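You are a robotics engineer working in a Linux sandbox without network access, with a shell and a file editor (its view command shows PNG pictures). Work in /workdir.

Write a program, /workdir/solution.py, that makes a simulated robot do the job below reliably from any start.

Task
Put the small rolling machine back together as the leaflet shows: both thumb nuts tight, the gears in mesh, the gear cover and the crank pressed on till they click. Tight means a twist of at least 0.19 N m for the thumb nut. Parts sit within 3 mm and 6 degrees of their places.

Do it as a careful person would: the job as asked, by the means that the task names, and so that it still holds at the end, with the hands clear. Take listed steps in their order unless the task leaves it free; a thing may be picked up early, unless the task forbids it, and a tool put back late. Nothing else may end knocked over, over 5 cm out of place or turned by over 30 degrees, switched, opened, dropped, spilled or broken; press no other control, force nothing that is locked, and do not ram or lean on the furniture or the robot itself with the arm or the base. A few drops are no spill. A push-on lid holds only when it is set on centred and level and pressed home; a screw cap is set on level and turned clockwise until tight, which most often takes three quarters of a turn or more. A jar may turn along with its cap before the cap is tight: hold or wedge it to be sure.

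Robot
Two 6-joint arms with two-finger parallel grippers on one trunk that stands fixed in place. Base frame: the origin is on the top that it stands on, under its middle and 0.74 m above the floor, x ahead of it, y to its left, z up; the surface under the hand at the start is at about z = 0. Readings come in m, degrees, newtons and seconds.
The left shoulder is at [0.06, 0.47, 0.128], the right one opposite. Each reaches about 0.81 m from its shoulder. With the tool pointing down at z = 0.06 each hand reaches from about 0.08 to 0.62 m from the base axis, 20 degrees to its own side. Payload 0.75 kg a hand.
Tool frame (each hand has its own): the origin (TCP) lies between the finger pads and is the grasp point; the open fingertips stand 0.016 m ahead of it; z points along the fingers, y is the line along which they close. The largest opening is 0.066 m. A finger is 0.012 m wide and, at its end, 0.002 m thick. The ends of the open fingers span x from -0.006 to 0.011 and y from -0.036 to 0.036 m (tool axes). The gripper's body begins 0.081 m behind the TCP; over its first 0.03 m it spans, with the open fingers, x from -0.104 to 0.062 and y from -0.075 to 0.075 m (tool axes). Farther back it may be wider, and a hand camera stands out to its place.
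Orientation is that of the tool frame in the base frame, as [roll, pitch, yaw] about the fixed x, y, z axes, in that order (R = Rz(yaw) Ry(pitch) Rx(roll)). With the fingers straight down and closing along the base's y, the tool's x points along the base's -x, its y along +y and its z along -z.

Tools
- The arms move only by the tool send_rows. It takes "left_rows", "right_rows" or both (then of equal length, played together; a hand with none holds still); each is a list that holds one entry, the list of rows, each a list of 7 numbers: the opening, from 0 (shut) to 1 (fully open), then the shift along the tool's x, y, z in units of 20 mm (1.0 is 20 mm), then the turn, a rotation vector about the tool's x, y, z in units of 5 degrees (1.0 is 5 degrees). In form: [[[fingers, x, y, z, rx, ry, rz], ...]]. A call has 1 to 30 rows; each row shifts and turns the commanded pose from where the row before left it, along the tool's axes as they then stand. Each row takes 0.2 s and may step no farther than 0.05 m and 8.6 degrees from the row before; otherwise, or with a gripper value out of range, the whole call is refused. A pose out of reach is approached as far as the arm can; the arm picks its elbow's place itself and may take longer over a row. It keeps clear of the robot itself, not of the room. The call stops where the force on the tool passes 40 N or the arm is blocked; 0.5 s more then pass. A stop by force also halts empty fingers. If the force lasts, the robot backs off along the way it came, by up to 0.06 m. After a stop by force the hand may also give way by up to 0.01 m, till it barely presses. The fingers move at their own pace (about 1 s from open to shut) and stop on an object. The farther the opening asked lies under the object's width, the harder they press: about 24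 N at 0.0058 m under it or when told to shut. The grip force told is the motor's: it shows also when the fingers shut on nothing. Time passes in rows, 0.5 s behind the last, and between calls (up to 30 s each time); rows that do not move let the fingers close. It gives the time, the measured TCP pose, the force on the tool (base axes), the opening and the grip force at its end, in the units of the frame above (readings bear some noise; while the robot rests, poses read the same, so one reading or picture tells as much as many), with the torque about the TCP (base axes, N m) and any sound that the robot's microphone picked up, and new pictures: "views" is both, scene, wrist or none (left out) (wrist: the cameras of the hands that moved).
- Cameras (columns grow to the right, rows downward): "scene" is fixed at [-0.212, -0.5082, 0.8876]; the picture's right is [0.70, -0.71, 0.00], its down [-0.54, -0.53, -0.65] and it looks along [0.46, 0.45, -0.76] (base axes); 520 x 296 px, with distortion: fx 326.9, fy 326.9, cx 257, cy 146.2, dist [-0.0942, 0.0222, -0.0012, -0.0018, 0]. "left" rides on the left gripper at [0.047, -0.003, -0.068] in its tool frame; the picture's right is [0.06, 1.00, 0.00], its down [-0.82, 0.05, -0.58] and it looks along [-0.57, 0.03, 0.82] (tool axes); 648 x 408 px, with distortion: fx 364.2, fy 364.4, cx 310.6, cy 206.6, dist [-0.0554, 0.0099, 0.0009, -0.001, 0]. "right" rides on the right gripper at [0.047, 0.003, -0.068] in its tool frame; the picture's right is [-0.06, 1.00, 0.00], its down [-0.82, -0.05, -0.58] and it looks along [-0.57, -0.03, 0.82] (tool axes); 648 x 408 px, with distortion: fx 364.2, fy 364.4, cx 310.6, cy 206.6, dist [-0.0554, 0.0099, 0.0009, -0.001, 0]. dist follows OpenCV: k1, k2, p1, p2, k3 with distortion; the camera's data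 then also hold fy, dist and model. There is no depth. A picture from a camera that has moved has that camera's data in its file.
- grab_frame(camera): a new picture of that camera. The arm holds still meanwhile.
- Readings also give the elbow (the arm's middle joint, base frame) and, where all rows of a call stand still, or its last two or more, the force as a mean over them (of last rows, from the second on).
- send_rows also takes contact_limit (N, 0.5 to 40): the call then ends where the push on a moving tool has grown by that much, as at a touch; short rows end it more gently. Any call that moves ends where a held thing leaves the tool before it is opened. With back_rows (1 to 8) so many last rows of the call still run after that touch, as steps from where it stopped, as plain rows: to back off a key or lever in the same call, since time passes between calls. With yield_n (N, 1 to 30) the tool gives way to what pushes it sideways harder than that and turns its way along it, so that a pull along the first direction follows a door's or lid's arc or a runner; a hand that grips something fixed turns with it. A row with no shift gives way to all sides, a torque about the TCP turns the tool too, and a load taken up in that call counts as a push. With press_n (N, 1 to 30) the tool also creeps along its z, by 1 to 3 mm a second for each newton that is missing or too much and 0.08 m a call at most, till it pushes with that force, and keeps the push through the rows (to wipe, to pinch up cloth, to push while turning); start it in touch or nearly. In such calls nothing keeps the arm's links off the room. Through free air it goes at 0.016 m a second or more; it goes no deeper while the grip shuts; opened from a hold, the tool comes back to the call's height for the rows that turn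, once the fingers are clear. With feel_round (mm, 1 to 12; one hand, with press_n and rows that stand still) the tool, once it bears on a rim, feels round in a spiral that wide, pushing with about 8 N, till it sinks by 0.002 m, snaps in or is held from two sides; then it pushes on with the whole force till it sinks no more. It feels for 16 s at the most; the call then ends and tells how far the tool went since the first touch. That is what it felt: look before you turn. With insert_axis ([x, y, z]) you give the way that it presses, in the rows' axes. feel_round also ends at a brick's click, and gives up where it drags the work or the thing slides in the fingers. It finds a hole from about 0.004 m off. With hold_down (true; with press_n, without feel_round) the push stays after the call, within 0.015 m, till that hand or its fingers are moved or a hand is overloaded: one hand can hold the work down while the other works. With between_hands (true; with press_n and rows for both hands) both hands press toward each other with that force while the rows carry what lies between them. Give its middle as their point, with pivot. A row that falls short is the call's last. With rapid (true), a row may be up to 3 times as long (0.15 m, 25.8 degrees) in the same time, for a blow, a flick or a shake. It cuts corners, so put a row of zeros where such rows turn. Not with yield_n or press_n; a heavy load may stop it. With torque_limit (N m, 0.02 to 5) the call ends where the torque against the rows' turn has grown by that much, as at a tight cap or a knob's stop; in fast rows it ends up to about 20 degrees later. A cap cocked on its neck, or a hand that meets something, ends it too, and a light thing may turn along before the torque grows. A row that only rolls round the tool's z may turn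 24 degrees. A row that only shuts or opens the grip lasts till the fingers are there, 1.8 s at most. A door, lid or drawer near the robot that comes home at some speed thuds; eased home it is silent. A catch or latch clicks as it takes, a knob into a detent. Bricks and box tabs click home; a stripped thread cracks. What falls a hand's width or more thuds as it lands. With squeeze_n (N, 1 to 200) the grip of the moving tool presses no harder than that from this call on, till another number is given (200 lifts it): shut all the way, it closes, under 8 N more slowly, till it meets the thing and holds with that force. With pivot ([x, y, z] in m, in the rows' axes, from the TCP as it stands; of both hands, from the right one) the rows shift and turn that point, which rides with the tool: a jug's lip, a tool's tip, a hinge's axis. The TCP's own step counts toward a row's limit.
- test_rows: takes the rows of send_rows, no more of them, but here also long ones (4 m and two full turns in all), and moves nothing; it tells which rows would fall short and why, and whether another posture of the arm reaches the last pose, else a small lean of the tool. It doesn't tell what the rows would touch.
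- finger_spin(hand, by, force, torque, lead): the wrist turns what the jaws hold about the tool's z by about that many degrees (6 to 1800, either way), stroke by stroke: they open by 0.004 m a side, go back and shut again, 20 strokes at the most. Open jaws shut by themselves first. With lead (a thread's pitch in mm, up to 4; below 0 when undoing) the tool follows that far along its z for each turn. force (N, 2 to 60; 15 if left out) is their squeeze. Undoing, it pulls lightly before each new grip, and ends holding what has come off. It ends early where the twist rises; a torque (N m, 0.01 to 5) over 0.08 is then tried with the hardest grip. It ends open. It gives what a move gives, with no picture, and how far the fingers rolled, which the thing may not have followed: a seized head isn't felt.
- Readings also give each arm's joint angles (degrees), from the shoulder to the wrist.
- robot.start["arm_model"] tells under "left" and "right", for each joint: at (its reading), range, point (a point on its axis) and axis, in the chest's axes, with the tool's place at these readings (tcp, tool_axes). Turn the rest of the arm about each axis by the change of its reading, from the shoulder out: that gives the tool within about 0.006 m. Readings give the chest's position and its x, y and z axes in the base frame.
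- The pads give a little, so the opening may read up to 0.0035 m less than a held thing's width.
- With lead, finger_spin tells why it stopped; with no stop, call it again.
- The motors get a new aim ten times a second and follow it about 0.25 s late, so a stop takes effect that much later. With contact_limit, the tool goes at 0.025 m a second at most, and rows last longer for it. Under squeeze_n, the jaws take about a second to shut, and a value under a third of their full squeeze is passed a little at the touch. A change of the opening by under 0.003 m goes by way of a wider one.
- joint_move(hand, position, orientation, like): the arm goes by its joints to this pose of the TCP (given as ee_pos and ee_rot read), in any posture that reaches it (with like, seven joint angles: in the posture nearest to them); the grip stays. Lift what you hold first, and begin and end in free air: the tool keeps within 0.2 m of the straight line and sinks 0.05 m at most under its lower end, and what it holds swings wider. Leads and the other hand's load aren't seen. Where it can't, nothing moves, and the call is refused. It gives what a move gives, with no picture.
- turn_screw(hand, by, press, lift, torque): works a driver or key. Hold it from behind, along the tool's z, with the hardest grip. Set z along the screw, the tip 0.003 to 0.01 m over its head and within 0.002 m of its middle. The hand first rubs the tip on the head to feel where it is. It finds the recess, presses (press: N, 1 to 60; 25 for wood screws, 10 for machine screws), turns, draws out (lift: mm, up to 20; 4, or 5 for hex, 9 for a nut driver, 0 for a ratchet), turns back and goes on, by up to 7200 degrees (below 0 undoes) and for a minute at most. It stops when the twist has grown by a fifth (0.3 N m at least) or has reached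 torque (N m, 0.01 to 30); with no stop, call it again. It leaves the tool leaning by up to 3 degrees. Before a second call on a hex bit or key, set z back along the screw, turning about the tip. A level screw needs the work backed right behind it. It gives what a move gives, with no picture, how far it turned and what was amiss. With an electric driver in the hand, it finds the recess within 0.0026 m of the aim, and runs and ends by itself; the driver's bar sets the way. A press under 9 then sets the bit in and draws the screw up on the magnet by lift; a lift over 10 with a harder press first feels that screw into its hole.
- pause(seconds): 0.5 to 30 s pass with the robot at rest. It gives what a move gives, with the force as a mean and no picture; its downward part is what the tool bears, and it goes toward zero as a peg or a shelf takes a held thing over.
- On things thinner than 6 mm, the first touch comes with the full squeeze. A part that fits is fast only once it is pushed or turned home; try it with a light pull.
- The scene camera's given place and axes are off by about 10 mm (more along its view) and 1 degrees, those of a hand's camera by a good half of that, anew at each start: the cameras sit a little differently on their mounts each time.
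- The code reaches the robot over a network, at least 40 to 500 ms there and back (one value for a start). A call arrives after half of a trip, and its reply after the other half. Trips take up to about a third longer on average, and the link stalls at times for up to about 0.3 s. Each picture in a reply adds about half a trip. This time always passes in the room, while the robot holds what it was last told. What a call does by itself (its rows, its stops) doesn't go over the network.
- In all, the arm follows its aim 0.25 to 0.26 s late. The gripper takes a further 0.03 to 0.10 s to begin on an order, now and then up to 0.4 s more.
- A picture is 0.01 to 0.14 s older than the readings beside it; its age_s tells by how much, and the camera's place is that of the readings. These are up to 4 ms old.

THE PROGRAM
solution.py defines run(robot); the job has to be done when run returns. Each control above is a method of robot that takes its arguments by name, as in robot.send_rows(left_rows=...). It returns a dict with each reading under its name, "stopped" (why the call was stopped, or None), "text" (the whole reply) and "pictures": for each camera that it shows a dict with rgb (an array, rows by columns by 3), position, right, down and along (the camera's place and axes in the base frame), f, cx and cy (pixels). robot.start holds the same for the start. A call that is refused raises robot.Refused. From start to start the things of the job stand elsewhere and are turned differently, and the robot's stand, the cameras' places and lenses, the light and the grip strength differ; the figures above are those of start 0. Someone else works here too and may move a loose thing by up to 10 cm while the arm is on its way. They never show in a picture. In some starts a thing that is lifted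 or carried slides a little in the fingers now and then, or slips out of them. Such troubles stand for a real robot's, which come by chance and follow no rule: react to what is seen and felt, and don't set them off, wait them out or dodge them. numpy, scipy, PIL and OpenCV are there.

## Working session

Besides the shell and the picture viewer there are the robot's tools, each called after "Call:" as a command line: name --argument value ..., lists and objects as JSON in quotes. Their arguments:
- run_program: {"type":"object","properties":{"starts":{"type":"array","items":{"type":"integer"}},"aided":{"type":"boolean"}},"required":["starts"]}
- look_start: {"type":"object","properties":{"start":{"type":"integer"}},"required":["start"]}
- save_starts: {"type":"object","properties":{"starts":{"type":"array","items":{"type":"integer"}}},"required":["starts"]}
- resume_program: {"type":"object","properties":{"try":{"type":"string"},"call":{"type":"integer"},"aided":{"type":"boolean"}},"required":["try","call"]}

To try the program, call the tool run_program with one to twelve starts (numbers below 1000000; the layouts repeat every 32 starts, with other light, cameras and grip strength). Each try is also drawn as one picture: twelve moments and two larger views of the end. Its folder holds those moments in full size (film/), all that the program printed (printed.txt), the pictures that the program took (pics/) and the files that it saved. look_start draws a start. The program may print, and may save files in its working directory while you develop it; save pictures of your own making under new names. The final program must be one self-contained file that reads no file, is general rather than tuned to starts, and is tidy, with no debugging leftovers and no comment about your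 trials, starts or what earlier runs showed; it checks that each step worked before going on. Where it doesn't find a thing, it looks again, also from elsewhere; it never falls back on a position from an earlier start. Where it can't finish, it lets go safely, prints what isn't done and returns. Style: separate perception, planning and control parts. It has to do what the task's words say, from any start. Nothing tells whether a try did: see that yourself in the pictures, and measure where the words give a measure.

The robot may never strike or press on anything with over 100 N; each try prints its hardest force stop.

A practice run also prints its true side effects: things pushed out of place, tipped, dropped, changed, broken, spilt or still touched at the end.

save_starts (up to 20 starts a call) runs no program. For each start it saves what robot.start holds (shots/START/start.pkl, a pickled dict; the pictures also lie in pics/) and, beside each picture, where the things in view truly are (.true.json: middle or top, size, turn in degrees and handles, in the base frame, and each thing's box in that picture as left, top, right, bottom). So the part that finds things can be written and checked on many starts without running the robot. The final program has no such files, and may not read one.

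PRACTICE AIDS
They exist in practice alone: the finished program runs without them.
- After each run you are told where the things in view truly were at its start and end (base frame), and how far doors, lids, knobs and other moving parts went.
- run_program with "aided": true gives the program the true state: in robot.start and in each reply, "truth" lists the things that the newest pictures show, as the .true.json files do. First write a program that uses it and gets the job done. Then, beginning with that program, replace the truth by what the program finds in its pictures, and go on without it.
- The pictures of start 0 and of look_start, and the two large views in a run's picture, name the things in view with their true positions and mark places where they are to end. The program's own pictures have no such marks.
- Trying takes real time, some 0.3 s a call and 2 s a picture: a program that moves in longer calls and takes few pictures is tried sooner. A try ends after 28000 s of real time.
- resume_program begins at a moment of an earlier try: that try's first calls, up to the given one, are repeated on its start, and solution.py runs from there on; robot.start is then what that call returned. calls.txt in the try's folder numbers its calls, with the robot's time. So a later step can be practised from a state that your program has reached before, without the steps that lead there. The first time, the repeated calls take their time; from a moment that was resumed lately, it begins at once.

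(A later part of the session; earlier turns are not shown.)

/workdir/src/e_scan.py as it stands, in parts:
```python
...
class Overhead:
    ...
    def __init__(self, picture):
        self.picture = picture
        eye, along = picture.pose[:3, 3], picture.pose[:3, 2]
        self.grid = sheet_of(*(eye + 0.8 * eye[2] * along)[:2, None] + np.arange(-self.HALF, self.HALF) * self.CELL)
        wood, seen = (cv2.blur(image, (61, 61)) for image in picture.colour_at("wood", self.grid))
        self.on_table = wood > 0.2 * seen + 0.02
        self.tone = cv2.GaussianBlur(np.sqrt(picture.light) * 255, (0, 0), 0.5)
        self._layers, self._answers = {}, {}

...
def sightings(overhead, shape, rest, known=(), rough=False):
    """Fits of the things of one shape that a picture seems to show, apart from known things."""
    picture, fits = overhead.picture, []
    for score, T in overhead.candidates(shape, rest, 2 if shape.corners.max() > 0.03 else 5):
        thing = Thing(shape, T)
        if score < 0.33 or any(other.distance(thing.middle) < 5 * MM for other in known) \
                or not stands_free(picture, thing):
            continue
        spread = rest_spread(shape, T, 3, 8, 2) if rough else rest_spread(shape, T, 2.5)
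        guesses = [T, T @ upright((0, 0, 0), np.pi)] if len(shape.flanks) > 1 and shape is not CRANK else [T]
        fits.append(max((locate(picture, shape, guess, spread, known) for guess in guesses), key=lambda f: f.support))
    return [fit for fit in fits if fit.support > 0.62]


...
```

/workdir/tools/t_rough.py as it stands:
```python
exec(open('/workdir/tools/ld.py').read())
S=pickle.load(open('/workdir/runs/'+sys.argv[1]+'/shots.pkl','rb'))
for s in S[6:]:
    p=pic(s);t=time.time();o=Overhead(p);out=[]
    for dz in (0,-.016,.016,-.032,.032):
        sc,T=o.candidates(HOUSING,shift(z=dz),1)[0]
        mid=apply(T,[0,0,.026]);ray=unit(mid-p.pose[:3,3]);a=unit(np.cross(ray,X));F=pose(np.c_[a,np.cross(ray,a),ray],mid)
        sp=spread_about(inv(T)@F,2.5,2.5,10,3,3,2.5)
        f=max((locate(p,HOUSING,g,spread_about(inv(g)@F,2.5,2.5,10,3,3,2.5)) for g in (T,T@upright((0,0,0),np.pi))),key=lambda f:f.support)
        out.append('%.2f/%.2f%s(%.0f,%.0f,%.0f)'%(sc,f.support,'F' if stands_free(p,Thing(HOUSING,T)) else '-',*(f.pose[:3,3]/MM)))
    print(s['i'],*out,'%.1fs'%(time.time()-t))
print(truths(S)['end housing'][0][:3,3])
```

View /workdir/v/a.png

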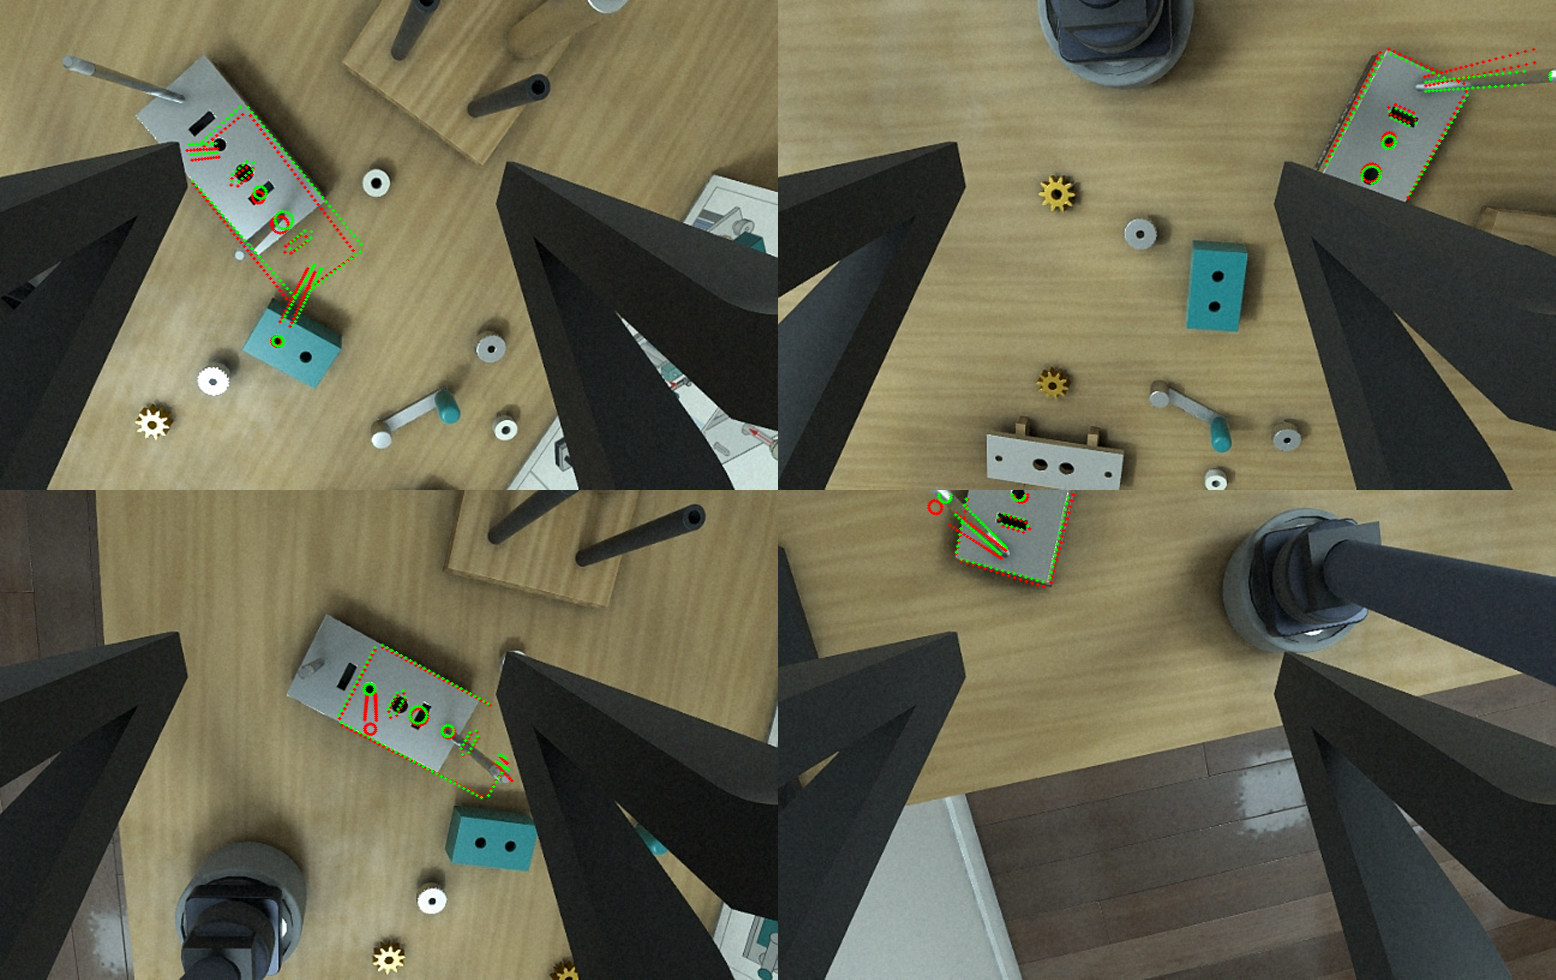

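```bash
cd /workdir && sed -i 's/cv2.blur(image, (61, 61))/cv2.blur(image, (101, 101))/' src/e_scan.py && python tools/t_rough.py 032_start3
```

```text
6 0.69/0.94F(88,162,4) 0.62/0.94F(88,162,4) 0.70/0.94F(88,162,4) 0.48/0.94F(88,162,4) 0.59/0.94F(88,162,4) 1.7s
7 0.57/0.81F(93,158,8) 0.54/0.81F(93,158,8) 0.56/0.71-(93,160,10) 0.48/0.71F(95,159,8) 0.52/0.74-(95,157,9) 1.5s
8 0.42/0.40-(477,139,-1) 0.44/0.45-(496,112,-31) 0.47/0.40-(500,76,6) 0.43/0.38-(492,186,-33) 0.49/0.48-(483,78,44) 1.5s
9 0.59/0.84-(85,170,-7) 0.59/0.84-(85,170,-8) 0.57/0.89-(85,165,-1) 0.52/0.84F(85,170,-8) 0.50/0.88-(85,165,-1) 1.5s
10 0.46/0.39-(489,75,-9) 0.44/0.43-(487,80,-14) 0.47/0.45-(484,179,36) 0.46/0.42-(496,39,-56) 0.50/0.47-(480,11,28) 1.4s
11 0.45/0.45-(464,-61,8) 0.45/0.42-(480,-30,-21) 0.49/0.45F(465,-32,8) 0.45/0.49-(487,-7,-35) 0.51/0.42F(455,-32,22) 1.4s
12 0.76/0.93F(81,168,-2) 0.74/0.94F(81,168,-2) 0.69/0.92F(80,168,-1) 0.56/0.94F(81,168,-2) 0.57/0.92F(80,169,-1) 1.4s
13 0.75/0.86F(85,169,2) 0.70/0.91F(84,169,-0) 0.70/0.86F(85,169,2) 0.52/0.87F(84,169,0) 0.56/0.91F(84,169,0) 1.4s
14 0.42/0.67-(491,250,-3) 0.42/0.69-(494,249,-27) 0.44/0.99-(98,162,11) 0.42/0.68-(497,248,-30) 0.45/0.98-(99,163,11) 1.4s
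15 0.47/0.95-(80,181,-10) 0.49/0.94-(80,181,-10) 0.43/0.90-(81,182,-11) 0.47/0.95-(80,181,-11) 0.40/0.90-(81,182,-11) 1.4s
16 0.74/0.92F(80,175,-5) 0.71/0.84F(80,175,-5) 0.66/0.85F(80,175,-5) 0.61/0.93F(80,175,-5) 0.53/0.92F(80,175,-5) 1.5s
17 0.46/0.32F(372,-117,-15) 0.48/0.31F(371,-116,-15) 0.39/0.29F(367,-110,0) 0.45/0.30F(371,-117,-16) 0.39/0.31F(367,-106,7) 1.4s
[0.11 0.18 0.  ]
```

```bash
cd /workdir && sed -i 's/spread = rest_spread(shape, T, 3, 8, 2) if rough/spread = rest_spread(shape, T, 4, 10, 3) if rough/' src/e_scan.py; grep -h "heard\|'text'" runs/*/log.txt | cut -c1-260 | sed 's/^[0-9]* *//' | sort | uniq -c | sort -rn | head -12; grep -h '#' runs/*/log.txt | sed 's/^[0-9]* *//; s/[0-9.]\+/N/g' | cut -c1-220 | sort | uniq -c | sort -rn | head -20; grep -h "peck\|seat\|wig\|again" runs/02[01]*/log.txt | cut -c1-130 | head -40
```

```text
      2 ['stopped', 'text', 'clock', 'left_ee_pos', 'left_ee_rot', 'left_contact_force', 'left_mean force', 'left_wrist_torque', 'left_opening', 'left_grasp_force', 'left_joint angles', 'left_elbow', 'right_ee_pos', 'right_ee_rot', 'right_contact_force', 'right_mean f
      1 # 506 send_rows heard: snap
      1 # 501 send_rows heard: thud
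      1 # 458 send_rows heard: snap
     10 # N send_rows stops so far: N, the hardest at N N
      5 # N send_rows left hand out of reach, approached as far as the arm can: row N (row N: joint N at its end (N is at the shoulder); short by N m and N degrees)
      3 # N send_rows left hand out of reach, approached as far as the arm can: row N (row N: the arm would meet the other arm; short by N m and N degrees)
      2 # N send_rows the right wrist leant on something, up to N N
      2 # N send_rows the left upper arm leant on something, up to N N
      2 # N send_rows heard: snap
      1 # N send_rows stops so far: N, the hardest at N N | stopped in row N (left hand): the force on the tool passed its limit at N N (the readings are from after the stop); the commanded pose is now the measured one
      1 # N send_rows stops so far: N, the hardest at N N | stopped in row N (left hand): the arm was blocked; the commanded pose is now the measured one
      1 # N send_rows stopped in row N (left hand): the torque grew by the amount asked; the commanded pose is now the measured one
      1 # N send_rows stopped in row N (left hand): the arm was blocked (hand on the other arm); the commanded pose is now the measured one
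      1 # N send_rows left hand out of reach, approached as far as the arm can: row N (row N: the arm would meet the other arm; short by N m and N degrees) | the right wrist leant on something, up to N N
      1 # N send_rows heard: thud
      1 # N grab_frame taken
      1 # N finger_spin fingers rolled: N | strokes: N
   wig [  0.76   0.37 141.16   0.55  -0.63  -0.07] [-0.6 -1.   3.2]
   wig [  0.35   0.93 139.04   0.56  -0.33  -0.17] [-0.7  0.2 -0.6]
   wig [  0.73   0.23 137.04   0.47  -0.32  -0.2 ] [ 1.2 -0.8  0.9]
   wig [  0.19  -0.07 136.61   0.18  -0.11  -0.26] [ 1.3 -1.2 -0.3]
   wig [  1.62   0.51 140.67   0.44  -1.02   0.11] [0.5 1.1 2.1]
   wig [  1.49   1.26 140.67   0.75  -0.63  -0.23] [-0.9  0.3  4.4]
```

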